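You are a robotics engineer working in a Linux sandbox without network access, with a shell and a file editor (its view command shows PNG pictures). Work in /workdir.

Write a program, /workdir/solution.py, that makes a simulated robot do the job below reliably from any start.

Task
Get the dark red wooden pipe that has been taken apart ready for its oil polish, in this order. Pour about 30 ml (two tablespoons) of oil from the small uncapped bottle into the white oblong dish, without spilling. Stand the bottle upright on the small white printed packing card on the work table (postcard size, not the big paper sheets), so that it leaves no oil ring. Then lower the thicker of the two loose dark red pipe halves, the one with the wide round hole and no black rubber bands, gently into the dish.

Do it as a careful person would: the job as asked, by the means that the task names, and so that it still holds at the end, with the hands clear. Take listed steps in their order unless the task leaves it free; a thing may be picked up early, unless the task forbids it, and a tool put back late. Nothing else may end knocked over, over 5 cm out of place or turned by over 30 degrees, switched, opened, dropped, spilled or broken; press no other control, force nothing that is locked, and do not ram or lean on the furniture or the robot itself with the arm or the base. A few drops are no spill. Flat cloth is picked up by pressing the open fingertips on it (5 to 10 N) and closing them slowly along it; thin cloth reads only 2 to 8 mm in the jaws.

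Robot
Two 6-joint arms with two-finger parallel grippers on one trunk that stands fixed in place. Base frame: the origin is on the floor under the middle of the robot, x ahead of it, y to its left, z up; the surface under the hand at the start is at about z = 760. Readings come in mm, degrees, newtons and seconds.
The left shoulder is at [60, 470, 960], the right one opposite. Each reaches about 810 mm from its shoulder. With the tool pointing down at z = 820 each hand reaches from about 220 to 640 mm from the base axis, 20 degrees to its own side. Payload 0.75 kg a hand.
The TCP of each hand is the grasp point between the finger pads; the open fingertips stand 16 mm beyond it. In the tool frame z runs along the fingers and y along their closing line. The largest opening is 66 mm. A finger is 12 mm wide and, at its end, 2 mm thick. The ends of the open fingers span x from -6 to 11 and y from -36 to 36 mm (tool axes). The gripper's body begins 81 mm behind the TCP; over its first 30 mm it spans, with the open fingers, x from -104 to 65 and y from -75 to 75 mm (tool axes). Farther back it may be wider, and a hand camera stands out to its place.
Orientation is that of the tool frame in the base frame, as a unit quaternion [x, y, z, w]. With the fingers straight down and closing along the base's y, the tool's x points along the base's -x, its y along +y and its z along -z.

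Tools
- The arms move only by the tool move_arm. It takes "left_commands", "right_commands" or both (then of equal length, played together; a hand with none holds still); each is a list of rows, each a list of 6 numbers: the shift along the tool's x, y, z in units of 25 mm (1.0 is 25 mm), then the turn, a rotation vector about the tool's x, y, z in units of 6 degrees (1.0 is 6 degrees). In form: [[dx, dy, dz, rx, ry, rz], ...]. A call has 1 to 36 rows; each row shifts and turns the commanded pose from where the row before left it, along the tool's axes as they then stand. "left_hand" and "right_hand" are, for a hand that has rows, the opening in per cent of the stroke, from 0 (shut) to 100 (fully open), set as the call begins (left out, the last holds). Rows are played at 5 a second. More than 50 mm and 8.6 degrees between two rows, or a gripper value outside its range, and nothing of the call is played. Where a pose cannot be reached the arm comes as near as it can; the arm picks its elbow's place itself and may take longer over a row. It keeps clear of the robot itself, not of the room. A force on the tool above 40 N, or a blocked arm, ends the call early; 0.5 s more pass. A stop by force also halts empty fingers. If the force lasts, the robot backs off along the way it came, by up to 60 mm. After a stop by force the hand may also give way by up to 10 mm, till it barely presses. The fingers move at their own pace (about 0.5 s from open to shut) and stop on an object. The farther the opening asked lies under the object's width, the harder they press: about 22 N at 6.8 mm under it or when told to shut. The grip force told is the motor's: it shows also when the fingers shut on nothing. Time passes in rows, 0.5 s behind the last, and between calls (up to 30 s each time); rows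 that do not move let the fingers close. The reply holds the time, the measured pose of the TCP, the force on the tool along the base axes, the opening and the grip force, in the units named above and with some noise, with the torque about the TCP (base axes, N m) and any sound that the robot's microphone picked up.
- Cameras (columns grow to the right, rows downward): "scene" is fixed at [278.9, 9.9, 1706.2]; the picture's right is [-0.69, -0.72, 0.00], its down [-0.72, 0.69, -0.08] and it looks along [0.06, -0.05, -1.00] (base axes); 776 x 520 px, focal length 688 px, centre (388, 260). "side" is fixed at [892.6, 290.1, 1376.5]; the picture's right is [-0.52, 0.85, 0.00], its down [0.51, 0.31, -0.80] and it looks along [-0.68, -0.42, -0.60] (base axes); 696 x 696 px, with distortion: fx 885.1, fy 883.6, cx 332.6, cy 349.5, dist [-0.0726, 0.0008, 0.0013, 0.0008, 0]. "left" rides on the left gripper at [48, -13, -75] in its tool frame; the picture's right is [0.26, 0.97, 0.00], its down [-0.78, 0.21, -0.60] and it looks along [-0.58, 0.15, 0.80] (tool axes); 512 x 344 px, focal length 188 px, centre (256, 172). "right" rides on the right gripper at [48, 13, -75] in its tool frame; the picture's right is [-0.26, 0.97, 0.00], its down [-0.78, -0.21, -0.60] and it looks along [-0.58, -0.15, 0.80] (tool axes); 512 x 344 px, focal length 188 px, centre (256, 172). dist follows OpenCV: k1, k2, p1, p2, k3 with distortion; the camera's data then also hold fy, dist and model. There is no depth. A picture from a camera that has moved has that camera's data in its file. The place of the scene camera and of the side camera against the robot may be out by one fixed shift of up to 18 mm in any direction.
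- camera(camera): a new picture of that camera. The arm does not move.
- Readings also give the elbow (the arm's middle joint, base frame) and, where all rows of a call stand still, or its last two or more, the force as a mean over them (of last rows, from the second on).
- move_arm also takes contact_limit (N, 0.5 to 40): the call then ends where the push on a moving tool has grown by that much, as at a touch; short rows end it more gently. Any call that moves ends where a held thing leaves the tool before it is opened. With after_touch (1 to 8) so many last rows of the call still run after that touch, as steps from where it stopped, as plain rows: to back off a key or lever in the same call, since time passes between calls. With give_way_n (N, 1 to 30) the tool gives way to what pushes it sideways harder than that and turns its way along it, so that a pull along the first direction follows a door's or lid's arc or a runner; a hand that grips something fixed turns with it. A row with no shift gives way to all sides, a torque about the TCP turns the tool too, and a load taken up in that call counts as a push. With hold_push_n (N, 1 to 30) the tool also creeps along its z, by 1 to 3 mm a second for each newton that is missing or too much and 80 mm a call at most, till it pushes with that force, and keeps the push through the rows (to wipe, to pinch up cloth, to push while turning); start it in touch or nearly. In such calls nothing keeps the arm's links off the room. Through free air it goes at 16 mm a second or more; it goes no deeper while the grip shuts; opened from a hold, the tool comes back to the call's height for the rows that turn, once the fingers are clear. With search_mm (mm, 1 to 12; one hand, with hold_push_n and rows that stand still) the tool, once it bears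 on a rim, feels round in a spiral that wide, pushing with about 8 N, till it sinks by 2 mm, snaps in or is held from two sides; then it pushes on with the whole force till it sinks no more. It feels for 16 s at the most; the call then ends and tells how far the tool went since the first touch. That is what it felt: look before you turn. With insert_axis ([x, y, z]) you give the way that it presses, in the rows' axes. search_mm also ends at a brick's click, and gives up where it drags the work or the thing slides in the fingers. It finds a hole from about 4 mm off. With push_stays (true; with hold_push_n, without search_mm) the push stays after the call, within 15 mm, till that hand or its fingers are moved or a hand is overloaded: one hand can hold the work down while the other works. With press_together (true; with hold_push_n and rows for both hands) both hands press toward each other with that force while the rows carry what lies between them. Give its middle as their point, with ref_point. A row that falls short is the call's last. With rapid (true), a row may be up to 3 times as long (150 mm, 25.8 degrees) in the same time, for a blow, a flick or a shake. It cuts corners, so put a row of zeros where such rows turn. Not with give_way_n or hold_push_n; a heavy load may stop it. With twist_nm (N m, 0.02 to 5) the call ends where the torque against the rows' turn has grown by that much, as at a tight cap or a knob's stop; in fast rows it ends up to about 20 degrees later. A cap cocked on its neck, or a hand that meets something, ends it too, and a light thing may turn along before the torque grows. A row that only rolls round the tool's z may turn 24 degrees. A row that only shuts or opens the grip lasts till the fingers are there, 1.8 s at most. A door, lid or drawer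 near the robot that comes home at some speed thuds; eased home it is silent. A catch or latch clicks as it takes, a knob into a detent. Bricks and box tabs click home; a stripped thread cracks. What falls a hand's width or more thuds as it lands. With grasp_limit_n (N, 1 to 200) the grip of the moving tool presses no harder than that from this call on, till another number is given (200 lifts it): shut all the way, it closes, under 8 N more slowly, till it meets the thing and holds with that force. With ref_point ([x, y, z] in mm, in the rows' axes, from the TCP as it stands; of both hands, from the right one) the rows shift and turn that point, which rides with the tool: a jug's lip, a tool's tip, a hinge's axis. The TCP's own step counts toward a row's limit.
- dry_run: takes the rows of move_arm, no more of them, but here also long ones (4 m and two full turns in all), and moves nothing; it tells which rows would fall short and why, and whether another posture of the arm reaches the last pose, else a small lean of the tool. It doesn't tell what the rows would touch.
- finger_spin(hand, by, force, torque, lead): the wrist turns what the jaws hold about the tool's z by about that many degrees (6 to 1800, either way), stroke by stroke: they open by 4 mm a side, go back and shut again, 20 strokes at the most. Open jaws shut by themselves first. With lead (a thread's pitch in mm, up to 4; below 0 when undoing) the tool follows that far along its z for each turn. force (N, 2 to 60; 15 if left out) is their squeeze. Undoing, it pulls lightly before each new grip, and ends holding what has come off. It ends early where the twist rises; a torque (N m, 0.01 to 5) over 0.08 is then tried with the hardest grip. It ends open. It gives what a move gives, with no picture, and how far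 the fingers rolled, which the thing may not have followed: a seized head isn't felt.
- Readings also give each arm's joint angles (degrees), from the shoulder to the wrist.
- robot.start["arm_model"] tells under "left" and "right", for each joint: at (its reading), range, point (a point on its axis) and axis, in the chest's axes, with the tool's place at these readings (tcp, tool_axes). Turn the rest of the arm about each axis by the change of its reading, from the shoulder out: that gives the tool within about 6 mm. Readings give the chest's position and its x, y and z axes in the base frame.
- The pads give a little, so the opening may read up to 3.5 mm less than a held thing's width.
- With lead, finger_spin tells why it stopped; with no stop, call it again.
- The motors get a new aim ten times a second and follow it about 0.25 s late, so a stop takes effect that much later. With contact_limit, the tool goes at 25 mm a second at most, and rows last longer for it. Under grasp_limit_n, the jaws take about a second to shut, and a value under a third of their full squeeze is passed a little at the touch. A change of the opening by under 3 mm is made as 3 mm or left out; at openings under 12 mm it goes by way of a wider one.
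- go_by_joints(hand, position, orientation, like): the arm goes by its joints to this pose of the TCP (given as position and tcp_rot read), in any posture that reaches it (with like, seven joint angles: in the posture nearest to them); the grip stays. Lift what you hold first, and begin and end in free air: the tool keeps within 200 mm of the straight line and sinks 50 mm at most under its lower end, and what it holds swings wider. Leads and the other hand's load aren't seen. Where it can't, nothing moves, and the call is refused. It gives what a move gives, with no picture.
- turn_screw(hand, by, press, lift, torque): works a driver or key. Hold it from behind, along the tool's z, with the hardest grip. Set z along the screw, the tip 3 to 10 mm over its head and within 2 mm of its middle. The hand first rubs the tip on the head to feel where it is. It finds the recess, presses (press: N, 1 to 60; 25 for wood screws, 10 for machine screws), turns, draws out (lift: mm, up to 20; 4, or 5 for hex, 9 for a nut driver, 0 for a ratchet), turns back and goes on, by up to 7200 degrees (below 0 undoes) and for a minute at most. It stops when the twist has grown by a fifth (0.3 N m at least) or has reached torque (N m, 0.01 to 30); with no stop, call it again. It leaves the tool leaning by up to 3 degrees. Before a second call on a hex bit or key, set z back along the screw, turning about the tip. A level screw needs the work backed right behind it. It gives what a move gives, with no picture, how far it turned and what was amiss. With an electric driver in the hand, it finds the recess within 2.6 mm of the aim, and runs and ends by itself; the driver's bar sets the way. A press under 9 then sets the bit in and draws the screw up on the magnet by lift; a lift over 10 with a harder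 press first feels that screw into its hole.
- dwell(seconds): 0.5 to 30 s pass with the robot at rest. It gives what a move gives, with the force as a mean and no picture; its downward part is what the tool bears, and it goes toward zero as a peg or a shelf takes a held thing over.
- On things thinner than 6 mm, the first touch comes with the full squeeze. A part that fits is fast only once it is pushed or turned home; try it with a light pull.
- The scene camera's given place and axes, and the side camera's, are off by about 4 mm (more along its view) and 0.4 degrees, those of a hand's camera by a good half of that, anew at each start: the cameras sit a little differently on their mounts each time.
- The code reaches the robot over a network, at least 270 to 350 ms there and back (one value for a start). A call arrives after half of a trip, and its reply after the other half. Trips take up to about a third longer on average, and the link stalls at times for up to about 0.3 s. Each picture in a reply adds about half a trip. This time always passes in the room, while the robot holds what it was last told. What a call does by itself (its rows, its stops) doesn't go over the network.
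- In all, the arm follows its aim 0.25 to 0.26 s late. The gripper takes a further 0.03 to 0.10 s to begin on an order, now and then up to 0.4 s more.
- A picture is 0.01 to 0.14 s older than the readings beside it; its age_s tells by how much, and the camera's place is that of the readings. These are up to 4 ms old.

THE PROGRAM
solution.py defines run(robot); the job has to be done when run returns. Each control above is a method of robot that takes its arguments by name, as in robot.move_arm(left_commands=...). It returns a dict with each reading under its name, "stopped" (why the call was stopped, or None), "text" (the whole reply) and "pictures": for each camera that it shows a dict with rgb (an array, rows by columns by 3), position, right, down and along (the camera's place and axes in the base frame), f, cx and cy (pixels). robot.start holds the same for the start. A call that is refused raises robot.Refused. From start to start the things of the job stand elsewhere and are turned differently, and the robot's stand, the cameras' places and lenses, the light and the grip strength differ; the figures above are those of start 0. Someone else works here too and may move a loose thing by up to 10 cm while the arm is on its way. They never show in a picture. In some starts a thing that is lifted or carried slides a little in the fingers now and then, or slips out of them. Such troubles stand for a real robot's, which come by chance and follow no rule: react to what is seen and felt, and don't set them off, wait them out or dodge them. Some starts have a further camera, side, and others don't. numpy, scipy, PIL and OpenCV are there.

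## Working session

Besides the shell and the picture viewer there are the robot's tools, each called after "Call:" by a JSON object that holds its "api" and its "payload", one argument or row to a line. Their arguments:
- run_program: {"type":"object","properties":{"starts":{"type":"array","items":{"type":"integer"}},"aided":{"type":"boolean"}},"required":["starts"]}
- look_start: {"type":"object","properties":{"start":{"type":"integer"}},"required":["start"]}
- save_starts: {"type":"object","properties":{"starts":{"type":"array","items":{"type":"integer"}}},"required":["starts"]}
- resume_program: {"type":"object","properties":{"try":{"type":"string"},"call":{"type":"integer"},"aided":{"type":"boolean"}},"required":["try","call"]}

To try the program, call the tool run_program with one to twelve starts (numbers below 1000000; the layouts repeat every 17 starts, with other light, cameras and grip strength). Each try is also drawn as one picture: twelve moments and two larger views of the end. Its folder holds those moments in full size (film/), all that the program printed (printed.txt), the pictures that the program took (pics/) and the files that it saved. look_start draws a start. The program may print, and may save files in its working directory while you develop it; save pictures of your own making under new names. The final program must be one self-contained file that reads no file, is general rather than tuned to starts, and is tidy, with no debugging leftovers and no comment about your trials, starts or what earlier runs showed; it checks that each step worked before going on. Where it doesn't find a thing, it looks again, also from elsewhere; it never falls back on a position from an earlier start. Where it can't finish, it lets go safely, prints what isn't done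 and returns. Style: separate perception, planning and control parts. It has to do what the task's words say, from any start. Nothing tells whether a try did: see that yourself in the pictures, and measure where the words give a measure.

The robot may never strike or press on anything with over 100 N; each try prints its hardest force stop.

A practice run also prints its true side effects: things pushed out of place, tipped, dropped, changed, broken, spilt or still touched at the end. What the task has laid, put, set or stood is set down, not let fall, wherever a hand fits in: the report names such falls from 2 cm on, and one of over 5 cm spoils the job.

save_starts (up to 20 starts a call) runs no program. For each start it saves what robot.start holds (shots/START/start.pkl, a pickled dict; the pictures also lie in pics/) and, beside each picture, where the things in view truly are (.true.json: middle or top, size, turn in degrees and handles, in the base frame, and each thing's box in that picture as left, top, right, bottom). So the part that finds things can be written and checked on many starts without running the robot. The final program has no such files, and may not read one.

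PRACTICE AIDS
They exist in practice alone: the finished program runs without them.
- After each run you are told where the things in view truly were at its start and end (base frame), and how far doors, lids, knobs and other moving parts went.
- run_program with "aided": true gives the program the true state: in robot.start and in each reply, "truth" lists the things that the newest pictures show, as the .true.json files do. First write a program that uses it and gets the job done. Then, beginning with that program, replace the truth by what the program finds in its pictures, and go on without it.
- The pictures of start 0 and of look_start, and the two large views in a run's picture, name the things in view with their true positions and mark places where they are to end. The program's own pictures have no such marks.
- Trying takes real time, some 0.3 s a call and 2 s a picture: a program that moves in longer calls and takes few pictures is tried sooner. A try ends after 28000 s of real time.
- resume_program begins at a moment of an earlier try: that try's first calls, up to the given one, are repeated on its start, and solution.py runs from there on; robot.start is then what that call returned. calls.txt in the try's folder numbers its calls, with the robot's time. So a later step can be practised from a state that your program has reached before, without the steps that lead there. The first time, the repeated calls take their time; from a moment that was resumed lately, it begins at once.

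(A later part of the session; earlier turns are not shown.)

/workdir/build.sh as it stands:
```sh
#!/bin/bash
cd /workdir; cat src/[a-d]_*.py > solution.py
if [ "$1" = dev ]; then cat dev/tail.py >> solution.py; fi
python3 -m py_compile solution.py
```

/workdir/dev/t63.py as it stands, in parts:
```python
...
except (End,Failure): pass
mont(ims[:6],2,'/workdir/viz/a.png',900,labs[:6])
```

```bash
cd /workdir && cp /tmp/final_041.py solution.py; for d in runs/02[4-9]_* runs/03[0-4]_* runs/037_* runs/040_*; do [ -f $d/dbg.txt ] || continue; python3 - $d <<'EOF'
import sys,re
d=sys.argv[1]; last=None; out=[]; g=''
for l in open(d+'/dbg.txt'):
    if l.startswith('bottle_grip'): g=l.strip()[12:]
    m=re.match(r'grip: \w+ [\d.]+ w=(4[0-6]\.\d) g=([\d.]+)',l)
    if m and float(m[2])>5: gf=m[2]
    m=re.match(r'follow: #(\d+) bottle (\w+) slide=\[(.*?)\] \[(.*?)\]',l)
    if m:
        v=[float(x) for x in m[3].split()+m[4].split()]
        if last and max(abs(a-b) for a,b in zip(v[:3],last[:3]))>4 and max(map(abs,v[:3]))>4: out.append(f'   #{m[1]} {m[2]} {g} g={gf} d={[round(a-b,1) for a,b in zip(v,last)]}')
        last=v
if out: print(d); print('\n'.join(out))
EOF
done; grep -n "in hand" src/b_perception.py
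```

```text
runs/024_start241
   #36 True  right pitch 30 gap 31 g=33.1 d=[27.4, -0.4, 24.1, 0.4, -12.2, -0.6]
runs/025_start277
   #67 True  right pitch 30 gap 25 g=27.9 d=[5.6, -1.1, 4.9, 0.3, 4.4, -1.2]
runs/026_start297
   #41 True  left pitch 36 gap 19 g=32.8 d=[-4.1, -0.3, 2.1, -0.2, -3.0, 0.1]
runs/027_start308
   #40 True  left pitch 30 gap 20 g=32.9 d=[-5.3, 0.1, 0.7, -0.1, 1.3, 0.3]
   #71 True  left pitch 30 gap 20 g=32.9 d=[5.6, 0.4, 0.0, -0.1, -3.2, 0.3]
runs/027_start314
   #34 True  left pitch 36 gap 20 g=21.6 d=[13.4, 0.9, 16.5, -1.4, -4.7, 2.2]
runs/028_start329
   #46 True  right pitch 30 gap 31 g=32.7 d=[5.1, 0.1, -3.9, 0.2, -1.2, -0.3]
   #132 True  right pitch 30 gap 31 g=32.7 d=[8.4, 0.0, -2.2, 0.0, -8.7, 0.2]
   #135 True  right pitch 30 gap 31 g=32.7 d=[-5.3, -1.0, -0.7, -0.9, 5.4, 1.5]
runs/030_start357
   #33 True  right pitch 30 gap 31 g=29.7 d=[20.2, 0.9, 20.8, -0.1, -8.0, 0.1]
runs/030_start361
   #44 True  right pitch 30 gap 31 g=32.6 d=[-4.2, -0.4, 1.5, -0.8, 0.3, 1.2]
runs/030_start365
   #115 True  right pitch 30 gap 21 g=29.6 d=[2.5, -0.5, -4.7, 0.4, 3.5, -1.1]
runs/030_start368
   #113 True  right pitch 30 gap 31 [2.5s] g=22.7 d=[4.7, 0.8, -5.7, 0.2, 1.1, -0.1]
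   #173 True  right pitch 30 gap 31 [2.5s] g=22.7 d=[8.2, 0.2, -6.6, -0.1, 7.0, 0.6]
   #210 True  right pitch 30 gap 31 [2.5s] g=22.7 d=[12.5, -1.4, 9.7, 0.2, -1.6, -0.2]
   #225 True  right pitch 30 gap 31 [2.5s] g=22.7 d=[0.3, 0.6, -16.4, -0.1, 3.5, 0.1]
runs/031_start378
   #39 True  right pitch 30 gap 31 g=22.2 d=[5.5, 0.7, 1.6, 0.5, 1.7, -0.7]
runs/032_start376
   #124 True  right pitch 30 gap 28 [1.7s] g=29.7 d=[4.6, 0.1, 2.0, -0.1, -4.5, 0.3]
runs/032_start378
   #88 True  right pitch 30 gap 31 g=21.7 d=[3.8, -0.6, 4.5, -0.1, -5.5, 0.0]
runs/033_start357
   #103 True  right pitch 30 gap 31 g=26.3 d=[4.1, -0.2, -0.5, 0.0, -2.3, -0.2]
runs/033_start365
   #34 True  right pitch 30 gap 19 g=25.1 d=[22.0, -0.3, 16.4, 0.5, -5.7, -0.9]
   #131 True  right pitch 30 gap 31 g=25.8 d=[-0.6, 0.6, 5.9, -1.2, -3.6, 1.9]
runs/033_start381
   #92 True  right pitch 30 gap 19 g=19.9 d=[5.5, -0.3, 4.5, 0.2, -4.9, -0.4]
runs/033_start383
   #33 True  right pitch 30 gap 31 [1.6s] g=32.1 d=[23.8, -0.7, 14.4, 0.5, -2.5, -1.1]
   #65 True  right pitch 30 gap 31 [1.5s] g=30.7 d=[14.3, 0.5, 12.1, 0.0, -3.3, 0.3]
runs/034_start390
   #39 True  right pitch 30 gap 28 [1.9s] g=33.3 d=[6.4, 0.6, 8.5, -0.1, -7.4, 0.3]
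runs/034_start393
   #92 True  right pitch 30 gap 28 [1.9s] g=33.2 d=[0.5, 1.1, 4.8, -1.2, -2.9, 1.9]
runs/034_start398
   #34 True  right pitch 30 gap 19 g=32.9 d=[-0.5, 0.5, 5.6, -0.7, -7.4, 1.2]
runs/034_start400
   #91 True  right pitch 30 gap 31 [2.1s] g=32.7 d=[0.1, -0.9, -4.5, 0.4, 0.2, -1.2]
runs/037_start214
   #33 True  right pitch 30 gap 22 g=32.6 d=[31.2, -2.2, 20.1, 1.7, -3.9, -3.8]
runs/037_start365
   #97 True  right pitch 30 gap 19 g=29.5 d=[4.9, -0.2, 1.1, -0.3, -4.8, 0.4]
runs/037_start378
   #33 True  right pitch 30 gap 22 g=22.4 d=[4.7, 0.1, 11.5, -1.9, 4.1, 3.8]
runs/040_start404
   #101 True  right pitch 30 gap 27 g=25.0 d=[-1.9, 0.1, 5.5, 0.0, 0.4, 0.0]
364:            spreads[name + " in hand"] = [1.0] * 6
414:        slide = (self.x if x is None else x)[self.slot[name + " in hand"]]
460:        self._reset(name + " in hand", 0, [1.5, 2.5, 1.5, DEG, DEG, 2 * DEG])
577:        self.x[self.slot[name + " in hand"][:3]] -= drop * self.in_hand(name).R[:, 2]
581:        key, x, cov, fits = name + " in hand", self.x, self.cov, []
597:        slide = self.x[self.slot[name + " in hand"]]
```

```bash
cd /workdir && sed -n 255,520p src/b_perception.py
```

```text
    return [sighting for sighting in sorted(found, reverse=True) if sighting.score > least]


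def edge_contrast(picture, eye, edge, spots):
    """For the edge laid at each of the spots, how clearly its points show."""
    def at(offset):
        pixels = picture.project(eye, spots[:, None] + edge.points + offset * edge.outward)
        return edge.look.sign * picture.sample(edge.look.channel, pixels)

    contrast = at(0) - np.maximum(at(-3.5), at(3.5)) if edge.look.width else at(-1.8) - at(1.8)
    return np.clip(np.nan_to_num(contrast) / (1.5 * edge.look.full), 0, 1)


def find_by_edges(picture, eye, table, name, likely, yaws, parts, least):
    """Tries the shape's parts at every place whose colour makes it likely."""
    labels, count = ndimage.label(likely & WORK_AREA)
    found = []
    for label in range(1, count + 1):
        spots, tries = PLAN[labels == label][:30000] + PLAN_MIDDLE + UP * table, []
        for yaw in yaws:
            frame, shown = Pose(spots.mean(0), yawed(yaw)), {part: [] for part in parts}
            for edge in SHAPES[name](frame.inverse().apply(eye.p)):
                if edge.part in parts:
                    turned = edge._replace(points=edge.points @ frame.R.T, outward=edge.outward @ frame.R.T)
                    shown[edge.part].append(edge_contrast(picture, eye, turned, spots))
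            if all(shown.values()):
                scores = np.prod([np.hstack(values).mean(1) for values in shown.values()], 0) ** (1 / len(parts))
                tries.append(Sighting(scores.max(), *spots[scores.argmax(), :2], yaw))
        found += [max(tries)] if tries and max(tries).score > least else []
    return sorted(found, reverse=True)


def find(name, picture, eye, table, others):
    """The sightings of the named thing; the others are convex bodies that are known to be something else."""
    if name == "dish":
        return find_rectangle(picture, eye, table + DISH_RIM_Z, others, dish_score, 0.58)
    if name == "card":
        return find_rectangle(picture, eye, table + CARD_Z, others, card_score, 0.48)
    redness, yellowness = (plan_view(picture, eye, channel, table + 28) for channel in ("redness", "yellowness"))
    if name == "bowl":
        wood = ((redness > 0.2) & (redness > 0.6 * yellowness)).astype(np.float32)
        likely = cv2.blur(wood, (13, 13)) > 0.5
        return find_by_edges(picture, eye, table, name, likely, np.arange(36) * 10 * DEG, ("outline", "hole"), 0.65)
    amber = ((yellowness > 0.45) & (redness < 0.6 * yellowness)).astype(np.float32)
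    return find_by_edges(picture, eye, table, name, cv2.blur(amber, (25, 25)) > 0.03, [0.0], ("ring",), 0.5)


def best_shift(strength, slopes, reach):
    """The whitened change of state that puts the most edge points on peaks, by an annealed random search."""
    random = np.random.default_rng(0)
    left, sizes, right = np.linalg.svd(slopes, full_matrices=False)
    spreads = sizes / np.sqrt(len(slopes))
    keep = spreads > 0.1
    if not keep.any():
        return np.zeros(slopes.shape[1])
    basis, spreads = (left * sizes)[:, keep], spreads[keep]
    tolerance = max(2.0, 0.5 * spreads[0])
    tries = np.vstack([0 * spreads, 1.2 * random.standard_normal((6000, keep.sum()))])
    for _ in range(7):
        steps = np.arange(-int(2 * tolerance), int(2 * tolerance) + 1) / (2 * tolerance)
        reward = ndimage.grey_dilation(strength, structure=-steps[None] ** 2, mode="constant")
        reward = np.pad(reward, ((0, 0), (1, 1))).astype(np.float32)
        index = np.clip(np.rint(2 * (tries @ basis.T + reach)).astype(int) + 1, 0, reward.shape[1] - 1)
        scores = reward[np.arange(len(slopes)), index].sum(1) - 0.5 * (tries ** 2).sum(1)
        best = tries[np.argsort(-scores)[:100]]
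        tolerance = max(1.5, 0.65 * tolerance)
        jitter = random.standard_normal((2500, keep.sum())) * np.minimum(0.5, 0.5 * tolerance / spreads)
        tries = np.vstack([best, np.repeat(best, 25, axis=0) + jitter])
    return best[0] @ right[keep]


def verdict(name, hits):
    """True: the thing is where it is thought to be. False: it is not. None: too little of it is in view."""
    shares = {part: np.mean(values) for part, values in hits.items() if len(values) >= 8}
    if name in FLAT:
        ways = [[shares[part] for part in shares if part % 2 == way] for way in (0, 1)]
        if all(way and max(way) > 0.5 for way in ways):
            return True
        missed = sum(len(hits[part]) for part in shares if shares[part] < 0.3)
        return False if missed >= 22 and any(way and max(way) < 0.3 for way in ways) else None
    count = sum(len(hits[part]) for part in shares)
    if count >= 14 and max(shares.values()) > 0.55:
        return True
    return False if count >= 22 else None


def held_share(name, hits):
    """How well a held thing fits. A bottle's ring may be lost against something dark, so its other parts count too."""
    shares = {part: sum(points) / max(len(points), 12) for part, points in hits.items()}
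    return max(shares.get(TELLING[name], 0), np.mean([shares.get(part, 0) for part in ("ring", "foot", "wall")]))


class World:
    """A Kalman filter over the things' places and the errors of the joints' readings and of the cameras."""

    JOINT_ERRORS = np.array([0.9, 1.4, 2.0, 2.8, 2.8, 2.4]) * DEG
    JOINT_PLAY = np.array([0.25, 0.15, 0.25, 0.7, 0.35, 0.7]) * DEG
    SLIDE = np.array([6.0, 1.0, 6.0, 2 * DEG, 7 * DEG, 2 * DEG])
    STRAIN = 3.5           # standard deviations

    def __init__(self, start, chains):
        self.chains = chains
        spreads = {"table": [2.0], "scene": [10.0] * 3 + [0.4 * DEG] * 3}
        for hand in HANDS:
            spreads[hand] = self.JOINT_ERRORS
            spreads[hand + " play"] = self.JOINT_PLAY
            spreads[hand + " mount"] = [2.0, 2.0, 3.5] + [0.25 * DEG] * 3
        for name in SHAPES:
            spreads[name] = [1.0] * 3
            spreads[name + " in hand"] = [1.0] * 6
        ends = np.cumsum([len(s) for s in spreads.values()])
        self.slot = {key: np.arange(end - len(s), end) for (key, s), end in zip(spreads.items(), ends)}
        self.x = np.zeros(ends[-1])
        self.cov = np.diag(np.concatenate(list(spreads.values())) ** 2)
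        self.floors = {}           # of each thing that is known to stand somewhere, its height over the table
        self.held = {}             # of each thing in a hand, that hand and the thing's pose in it when taken
        self.reading = start
        self.mounts = {hand: read_pose(start, hand).inverse() @ Picture(hand, start["pictures"][hand]).told
                       for hand in HANDS}
        for hand in HANDS:
            slopes = self._slopes(lambda x: self.tool(hand, x).p, self.x, [hand])
            self.cov = np.linalg.inv(np.linalg.inv(self.cov) + slopes.T @ slopes / 7.0 ** 2)

    @property
    def table(self):
        return TABLE_Z + self.x[self.slot["table"]][0]

    def knows(self, name):
        return name in self.floors or name in self.held

    def load(self, hand):
        return next((name for name, (holder, _) in self.held.items() if holder == hand), None)

    def opening(self, hand):
        return self.reading[hand + "_grip_width"]

    def joint_errors(self, hand, x=None):
        x = self.x if x is None else x
        return x[self.slot[hand]] + x[self.slot[hand + " play"]]

    def joints(self, hand):
        return self.chains[hand].read(self.reading) + self.joint_errors(hand)

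    def tool(self, hand, x=None, read=None):
        """Where the tool, or a pose that is read as riding on it, truly is."""
        chain = self.chains[hand]
        q = chain.read(self.reading)
        correction = chain.pose(q + self.joint_errors(hand, x)) @ chain.pose(q).inverse()
        return correction @ (read or read_pose(self.reading, hand))

    def eye(self, picture, x=None):
        """Where the camera truly was."""
        x, camera = self.x if x is None else x, picture.camera
        if camera not in HANDS:
            return picture.told @ small_move(x[self.slot[camera]])
        return self.tool(camera, x, picture.told) @ small_move(x[self.slot[camera + " mount"]])

    def in_hand(self, name, x=None):
        hand, taken = self.held[name]
        slide = (self.x if x is None else x)[self.slot[name + " in hand"]]
        return small_move(slide) @ taken

    def pose(self, name, x=None):
        """Where a thing is, or where it last stood if it has been lost."""
        x = self.x if x is None else x
        if name in self.held:
            return self.tool(self.held[name][0], x) @ self.in_hand(name, x)
        px, py, yaw = x[self.slot[name]]
        return Pose(np.array([px, py, TABLE_Z + x[self.slot["table"]][0] + self.floors.get(name, 0.0)]), yawed(yaw))

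    def within(self, name, base, half):
        """Whether a thing's middle lies in the rectangle of this half size round the middle of another."""
        return (np.abs(self.pose(base).inverse().apply(self.pose(name).p)[:2]) < half).all()

    def _reset(self, key, values, spreads):
        slot = self.slot[key]
        self.x[slot] = values
        self.cov[slot, :] = self.cov[:, slot] = 0
        self._loosen(key, spreads)

    def _loosen(self, key, spreads):
        self.cov[self.slot[key], self.slot[key]] += np.square(spreads)

    def stir(self, hand, kept):
        """After a move, only a share of what was known about the joints' play still holds."""
        slot = self.slot[hand + " play"]
        self.x[slot] *= kept
        self.cov[slot, :] *= kept
        self.cov[:, slot] *= kept
        self._loosen(hand + " play", np.sqrt(1 - kept ** 2) * self.JOINT_PLAY)
        self._loosen(hand, 0.02 * self.JOINT_ERRORS)

    def forget(self, name):
        self.held.pop(name, None)
        self.floors.pop(name, None)

    def place(self, name, x, y, yaw, floor, spread):
        self.forget(name)
        self.floors[name] = floor
        self._reset(name, [x, y, yaw], [spread, spread, 6 * DEG])

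    def take(self, name, hand, tool):
        taken = tool.inverse() @ self.pose(name)
        self.forget(name)
        self.held[name] = (hand, taken)
        self._reset(name + " in hand", 0, [1.5, 2.5, 1.5, DEG, DEG, 2 * DEG])

    def release(self, name, floor):
        pose = self.pose(name)
        self.place(name, *pose.p[:2], bearing(pose.R[:, 0]), floor, 4.0)

    def _slopes(self, function, x, keys):
        value = function(x)
        slopes = np.zeros((len(value), len(x)))
        for i in np.concatenate([self.slot[key] for key in keys]):
            step = np.zeros(len(x))
            step[i] = 1e-4
            slopes[:, i] = (function(x + step) - value) / 1e-4
        return slopes

    def bodies(self, hand, q):
        """The arm at these joints, with its load, as convex bodies."""
        tool = self.chains[hand].pose(q)
        load = [self.in_hand(name).apply(HULLS[name]) for name in [self.load(hand)] if name]
        return [tool.apply(body) for body in fingers(self.opening(hand)) + PALM + load] + self.chains[hand].limbs(q)

    def screens(self, camera, name, x=None):
        """The convex bodies that may hide the named thing from the camera."""
        bodies = [PLATFORM]
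        if camera in HANDS:
            bodies = [self.tool(camera, x).apply(body) for body in fingers(self.opening(camera))]
            if name == self.load(camera):
                return bodies
        for hand in set(HANDS) - {camera}:
            bodies += [self.tool(hand, x).apply(body) for body in fingers(self.opening(hand)) + PALM]
            bodies += self.chains[hand].limbs(self.joints(hand))
        if name != "bottle":
            bodies += [self.pose(other, x).apply(hull) for other, hull in HULLS.items()
                       if other != name and self.knows(other)]
        return bodies

    def _survey(self, picture, names, x, reach, root):
        """The visible edge points of the things at state x, the peaks near them, and their slopes."""
        eye, found = self.eye(picture, x), []
        for name in names:
            pose, hidden = self.pose(name, x), picture.shadow(eye, self.screens(picture.camera, name, x))
            for edge in SHAPES[name](pose.inverse().apply(eye.p)):
                visible = picture.sample(hidden, picture.project(eye, pose.apply(edge.points))) < 0.5
                if visible.any():
                    found.append((name, edge._replace(points=edge.points[visible], along=edge.along[visible],
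                                                      outward=edge.outward[visible])))
        if not found:
            return None

        def pixels_at(state):
            poses, camera = {name: self.pose(name, state) for name in names}, self.eye(picture, state)
            return picture.project(camera, np.vstack([poses[name].apply(edge.points) for name, edge in found])).ravel()

        owners = {"table", picture.camera, *names, *(self.held[name][0] for name in names if name in self.held)}
        keys = [key for key in self.slot if key.split()[0] in owners]
        slopes = (self._slopes(pixels_at, x, keys) @ root).reshape(-1, 2, len(x))
        if reach is None:
            reach = int(np.clip(3 * np.percentile(np.linalg.norm(slopes, axis=2), 90), 5, 60))
        peaks = []
        for name, edge in found:
            pose = self.pose(name, x)
```

```bash
cd /workdir && cat > solution.py <<'EOF'
import numpy as np, cv2
from scipy.spatial.transform import Rotation
def run(robot):
    s = robot.start
    def show(tag):
        r = robot.camera(camera="right")
        cv2.imwrite(f"diag_{tag}.png", np.ascontiguousarray(r["pictures"]["right"]["rgb"][:, :, ::-1]))
        print(tag, [(x["centre"], x.get("tilt")) for x in r.get("truth", []) if "bottle" in x["name"]])
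    R = Rotation.from_quat(s["right_tcp_rot"]).as_matrix()
    ahead = R[:, 2] * [1, 1, 0]; ahead /= np.linalg.norm(ahead)
    show("a")
    r = robot.move_arm(right_commands=[[0] * 6] * 5, right_hand=100); print(r["right_position"], r["right_grip_width"], r["stopped"])
    show("b")
    for i in range(5):
        r = robot.move_arm(right_commands=[[*(R.T @ ahead * 3.33 / 25), 0, 0, 0]] * 3); print(r["right_position"], r["stopped"])
        show(f"c{i}")
EOF
```

```text
(no output)
```

Call:
{"api": "resume_program", "payload": {
  "try": "041_start418",
  "call": 39,
  "aided": true
}}

```text
start 418: the program ran to its end; ended at 96 s after 13 calls; force stops 0; side effects: oil bottle tipped; spilled 16 ml or g; something was spilt; picture: runs/049_start418/film.png
truly, at the start (base frame, mm): bottle of mineral oil middle [379.0, -66.0, 821.0], turned -38.0 degrees; oblong dish middle [449.0, 112.0, 768.0], turned 92.0 degrees; packing card middle [465.0, -110.0, 761.0], turned -90.0 degrees; padauk pipe bowl middle [310.0, 90.0, 777.0], turned -90.0 degrees; padauk pipe stem middle [426.0, 145.0, 775.0], turned -94.0 degrees; pat of beeswax middle [458.0, 194.0, 768.0], turned 55.0 degrees; blue polishing cloth middle [398.0, 87.0, 772.0], its own corners [[428.0, 68.0, 767.0], [417.0, 115.0, 770.0], [372.0, 105.0, 764.0], [378.0, 58.0, 767.0]], 93% lying open; lid middle [490.0, -250.0, 767.0], turned -90.0 degrees; bloodwood pipe stem middle [629.0, 237.0, 794.0], turned -27.0 degrees; bloodwood pipe bowl middle [629.0, 237.0, 778.0], turned -27.0 degrees; walnut pipe stem middle [691.0, 213.0, 795.0], turned -35.0 degrees; walnut pipe bowl middle [691.0, 213.0, 779.0], turned -35.0 degrees
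truly, at the end (base frame, mm): bottle of mineral oil middle [360.0, -80.0, 783.0], turned -44.0 degrees; oblong dish middle [449.0, 112.0, 768.0], turned 92.0 degrees; packing card middle [465.0, -110.0, 761.0], turned -90.0 degrees; padauk pipe bowl middle [310.0, 90.0, 777.0], turned -90.0 degrees; blue polishing cloth middle [398.0, 87.0, 772.0], its own corners [[428.0, 68.0, 767.0], [417.0, 115.0, 770.0], [372.0, 105.0, 764.0], [378.0, 58.0, 767.0]], 93% lying open; padauk pipe stem middle [426.0, 145.0, 775.0], turned -94.0 degrees; pat of beeswax middle [458.0, 194.0, 768.0], turned 55.0 degrees; paper towel middle [665.0, 35.0, 760.0], its own corners [[525.0, 285.0, 761.0], [525.0, -215.0, 762.0], [805.0, -215.0, 763.0], [805.0, 285.0, 760.0]], 100% lying open; rubber ring middle [630.0, 220.0, 785.0]; bloodwood pipe stem middle [629.0, 237.0, 794.0], turned -27.0 degrees; rubber ring middle [709.0, -14.0, 762.0]; bloodwood pipe bowl middle [629.0, 237.0, 778.0], turned -27.0 degrees; lid middle [490.0, -250.0, 767.0], turned -90.0 degrees; rubber ring middle [690.0, 197.0, 785.0]; rubber ring middle [732.0, -29.0, 762.0]; walnut pipe stem middle [691.0, 213.0, 795.0], turned -35.0 degrees
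a [([390.0, -56.0, 820.0], 35)]
[418.1, -9.5, 865.3] 66.0 None
b [([390.0, -56.0, 820.0], 35)]
[423.3, -2.9, 870.2] None
c0 [([392.0, -54.0, 821.0], 32)]
[429.5, 4.9, 869.9] None
c1 [([392.0, -54.0, 821.0], 32)]
[435.7, 12.9, 869.4] None
c2 [([391.0, -53.0, 821.0], 32)]
[441.3, 20.9, 869.9] None
c3 [([360.0, -80.0, 783.0], 90)]
[448.1, 29.3, 869.5] None
c4 [([360.0, -80.0, 783.0], 90)]
```

```bash
cd /workdir && ./build.sh && cmp solution.py /tmp/final_041.py && cmp solution.py runs/041_start413/solution.py && echo identical; python3 - <<'EOF'
import cv2, numpy as np, glob
ims=[]
for d in sorted(glob.glob('/workdir/runs/041_*')):
    f=sorted(glob.glob(d+'/film/[0-9]*.png'))[-1]
    im=cv2.imread(f); h,w=im.shape[:2]
    im=cv2.resize(im[int(h*.3):,int(w*.14):int(w*.8)],(480,342),interpolation=cv2.INTER_CUBIC)
    cv2.putText(im,d[-3:],(5,22),0,.8,(0,0,255),2); ims.append(im)
cv2.imwrite('/workdir/viz/a.png',np.vstack([np.hstack(ims[i:i+4]) for i in (0,4,8)]))
EOF
```

```text
identical
```

View /workdir/viz/a.png

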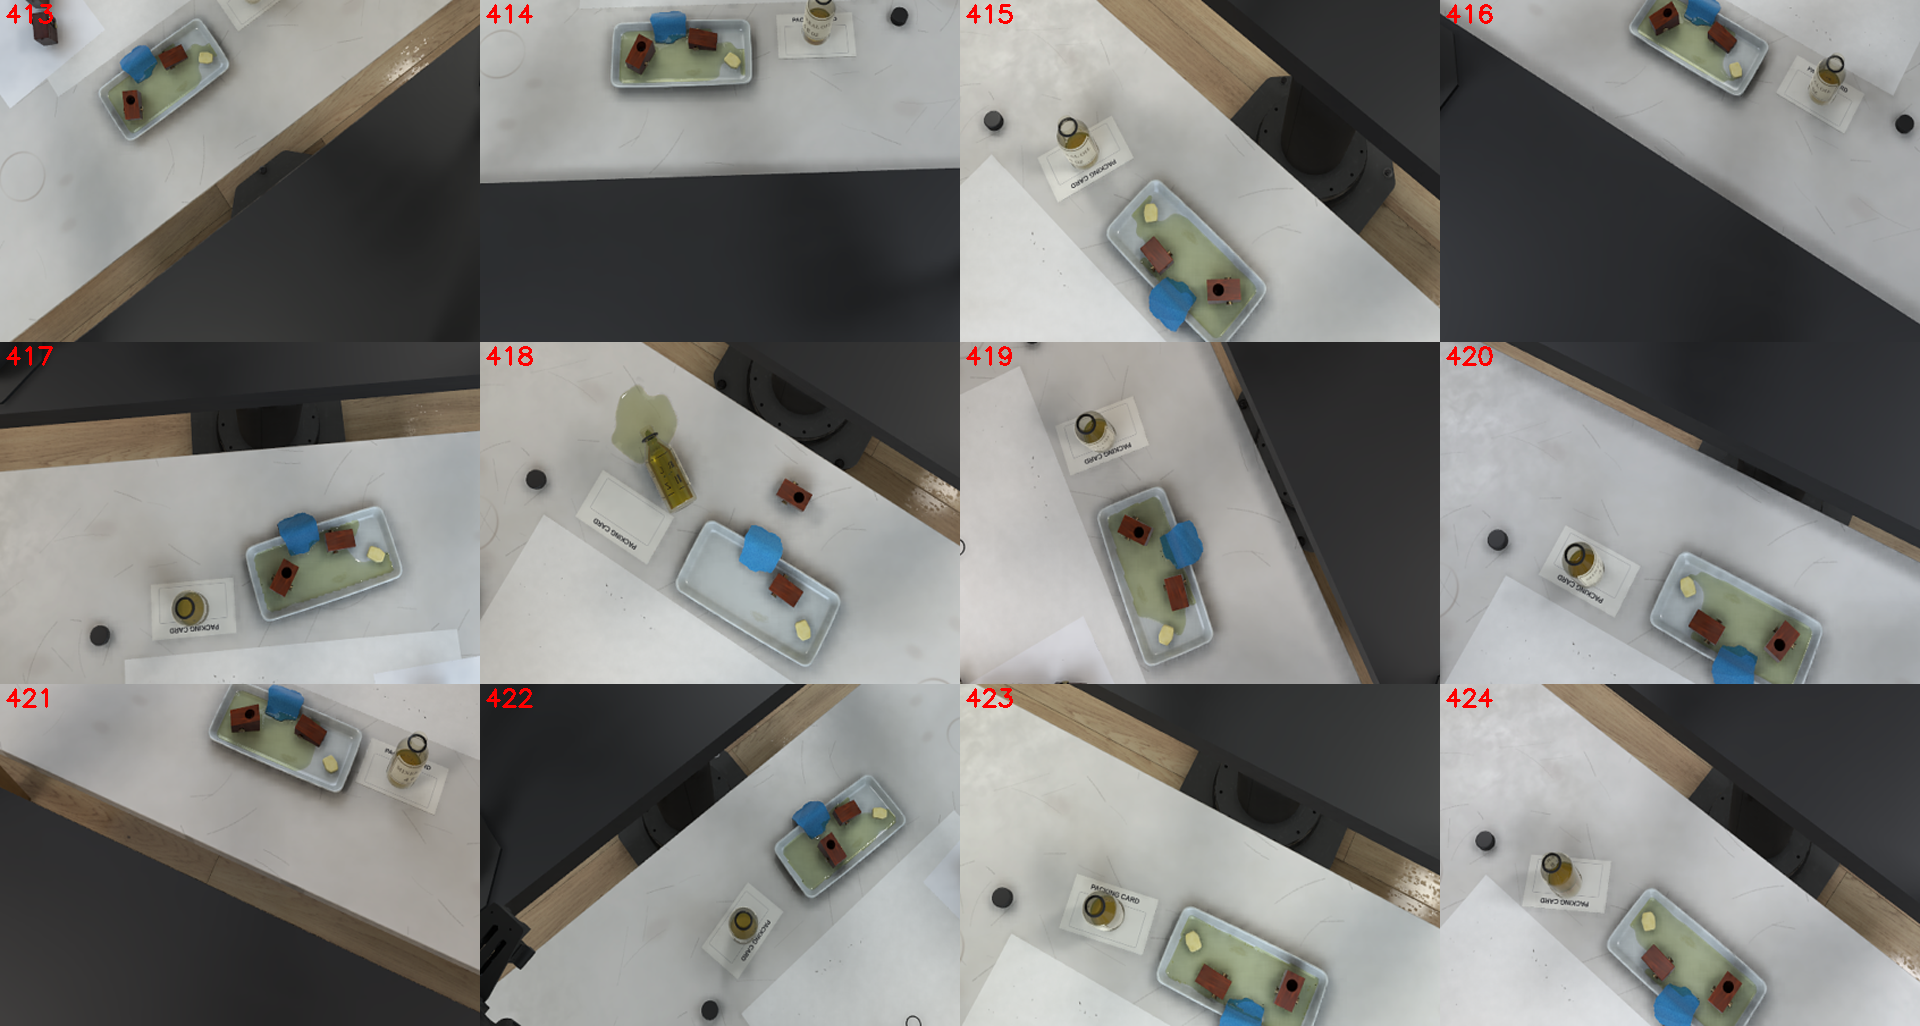

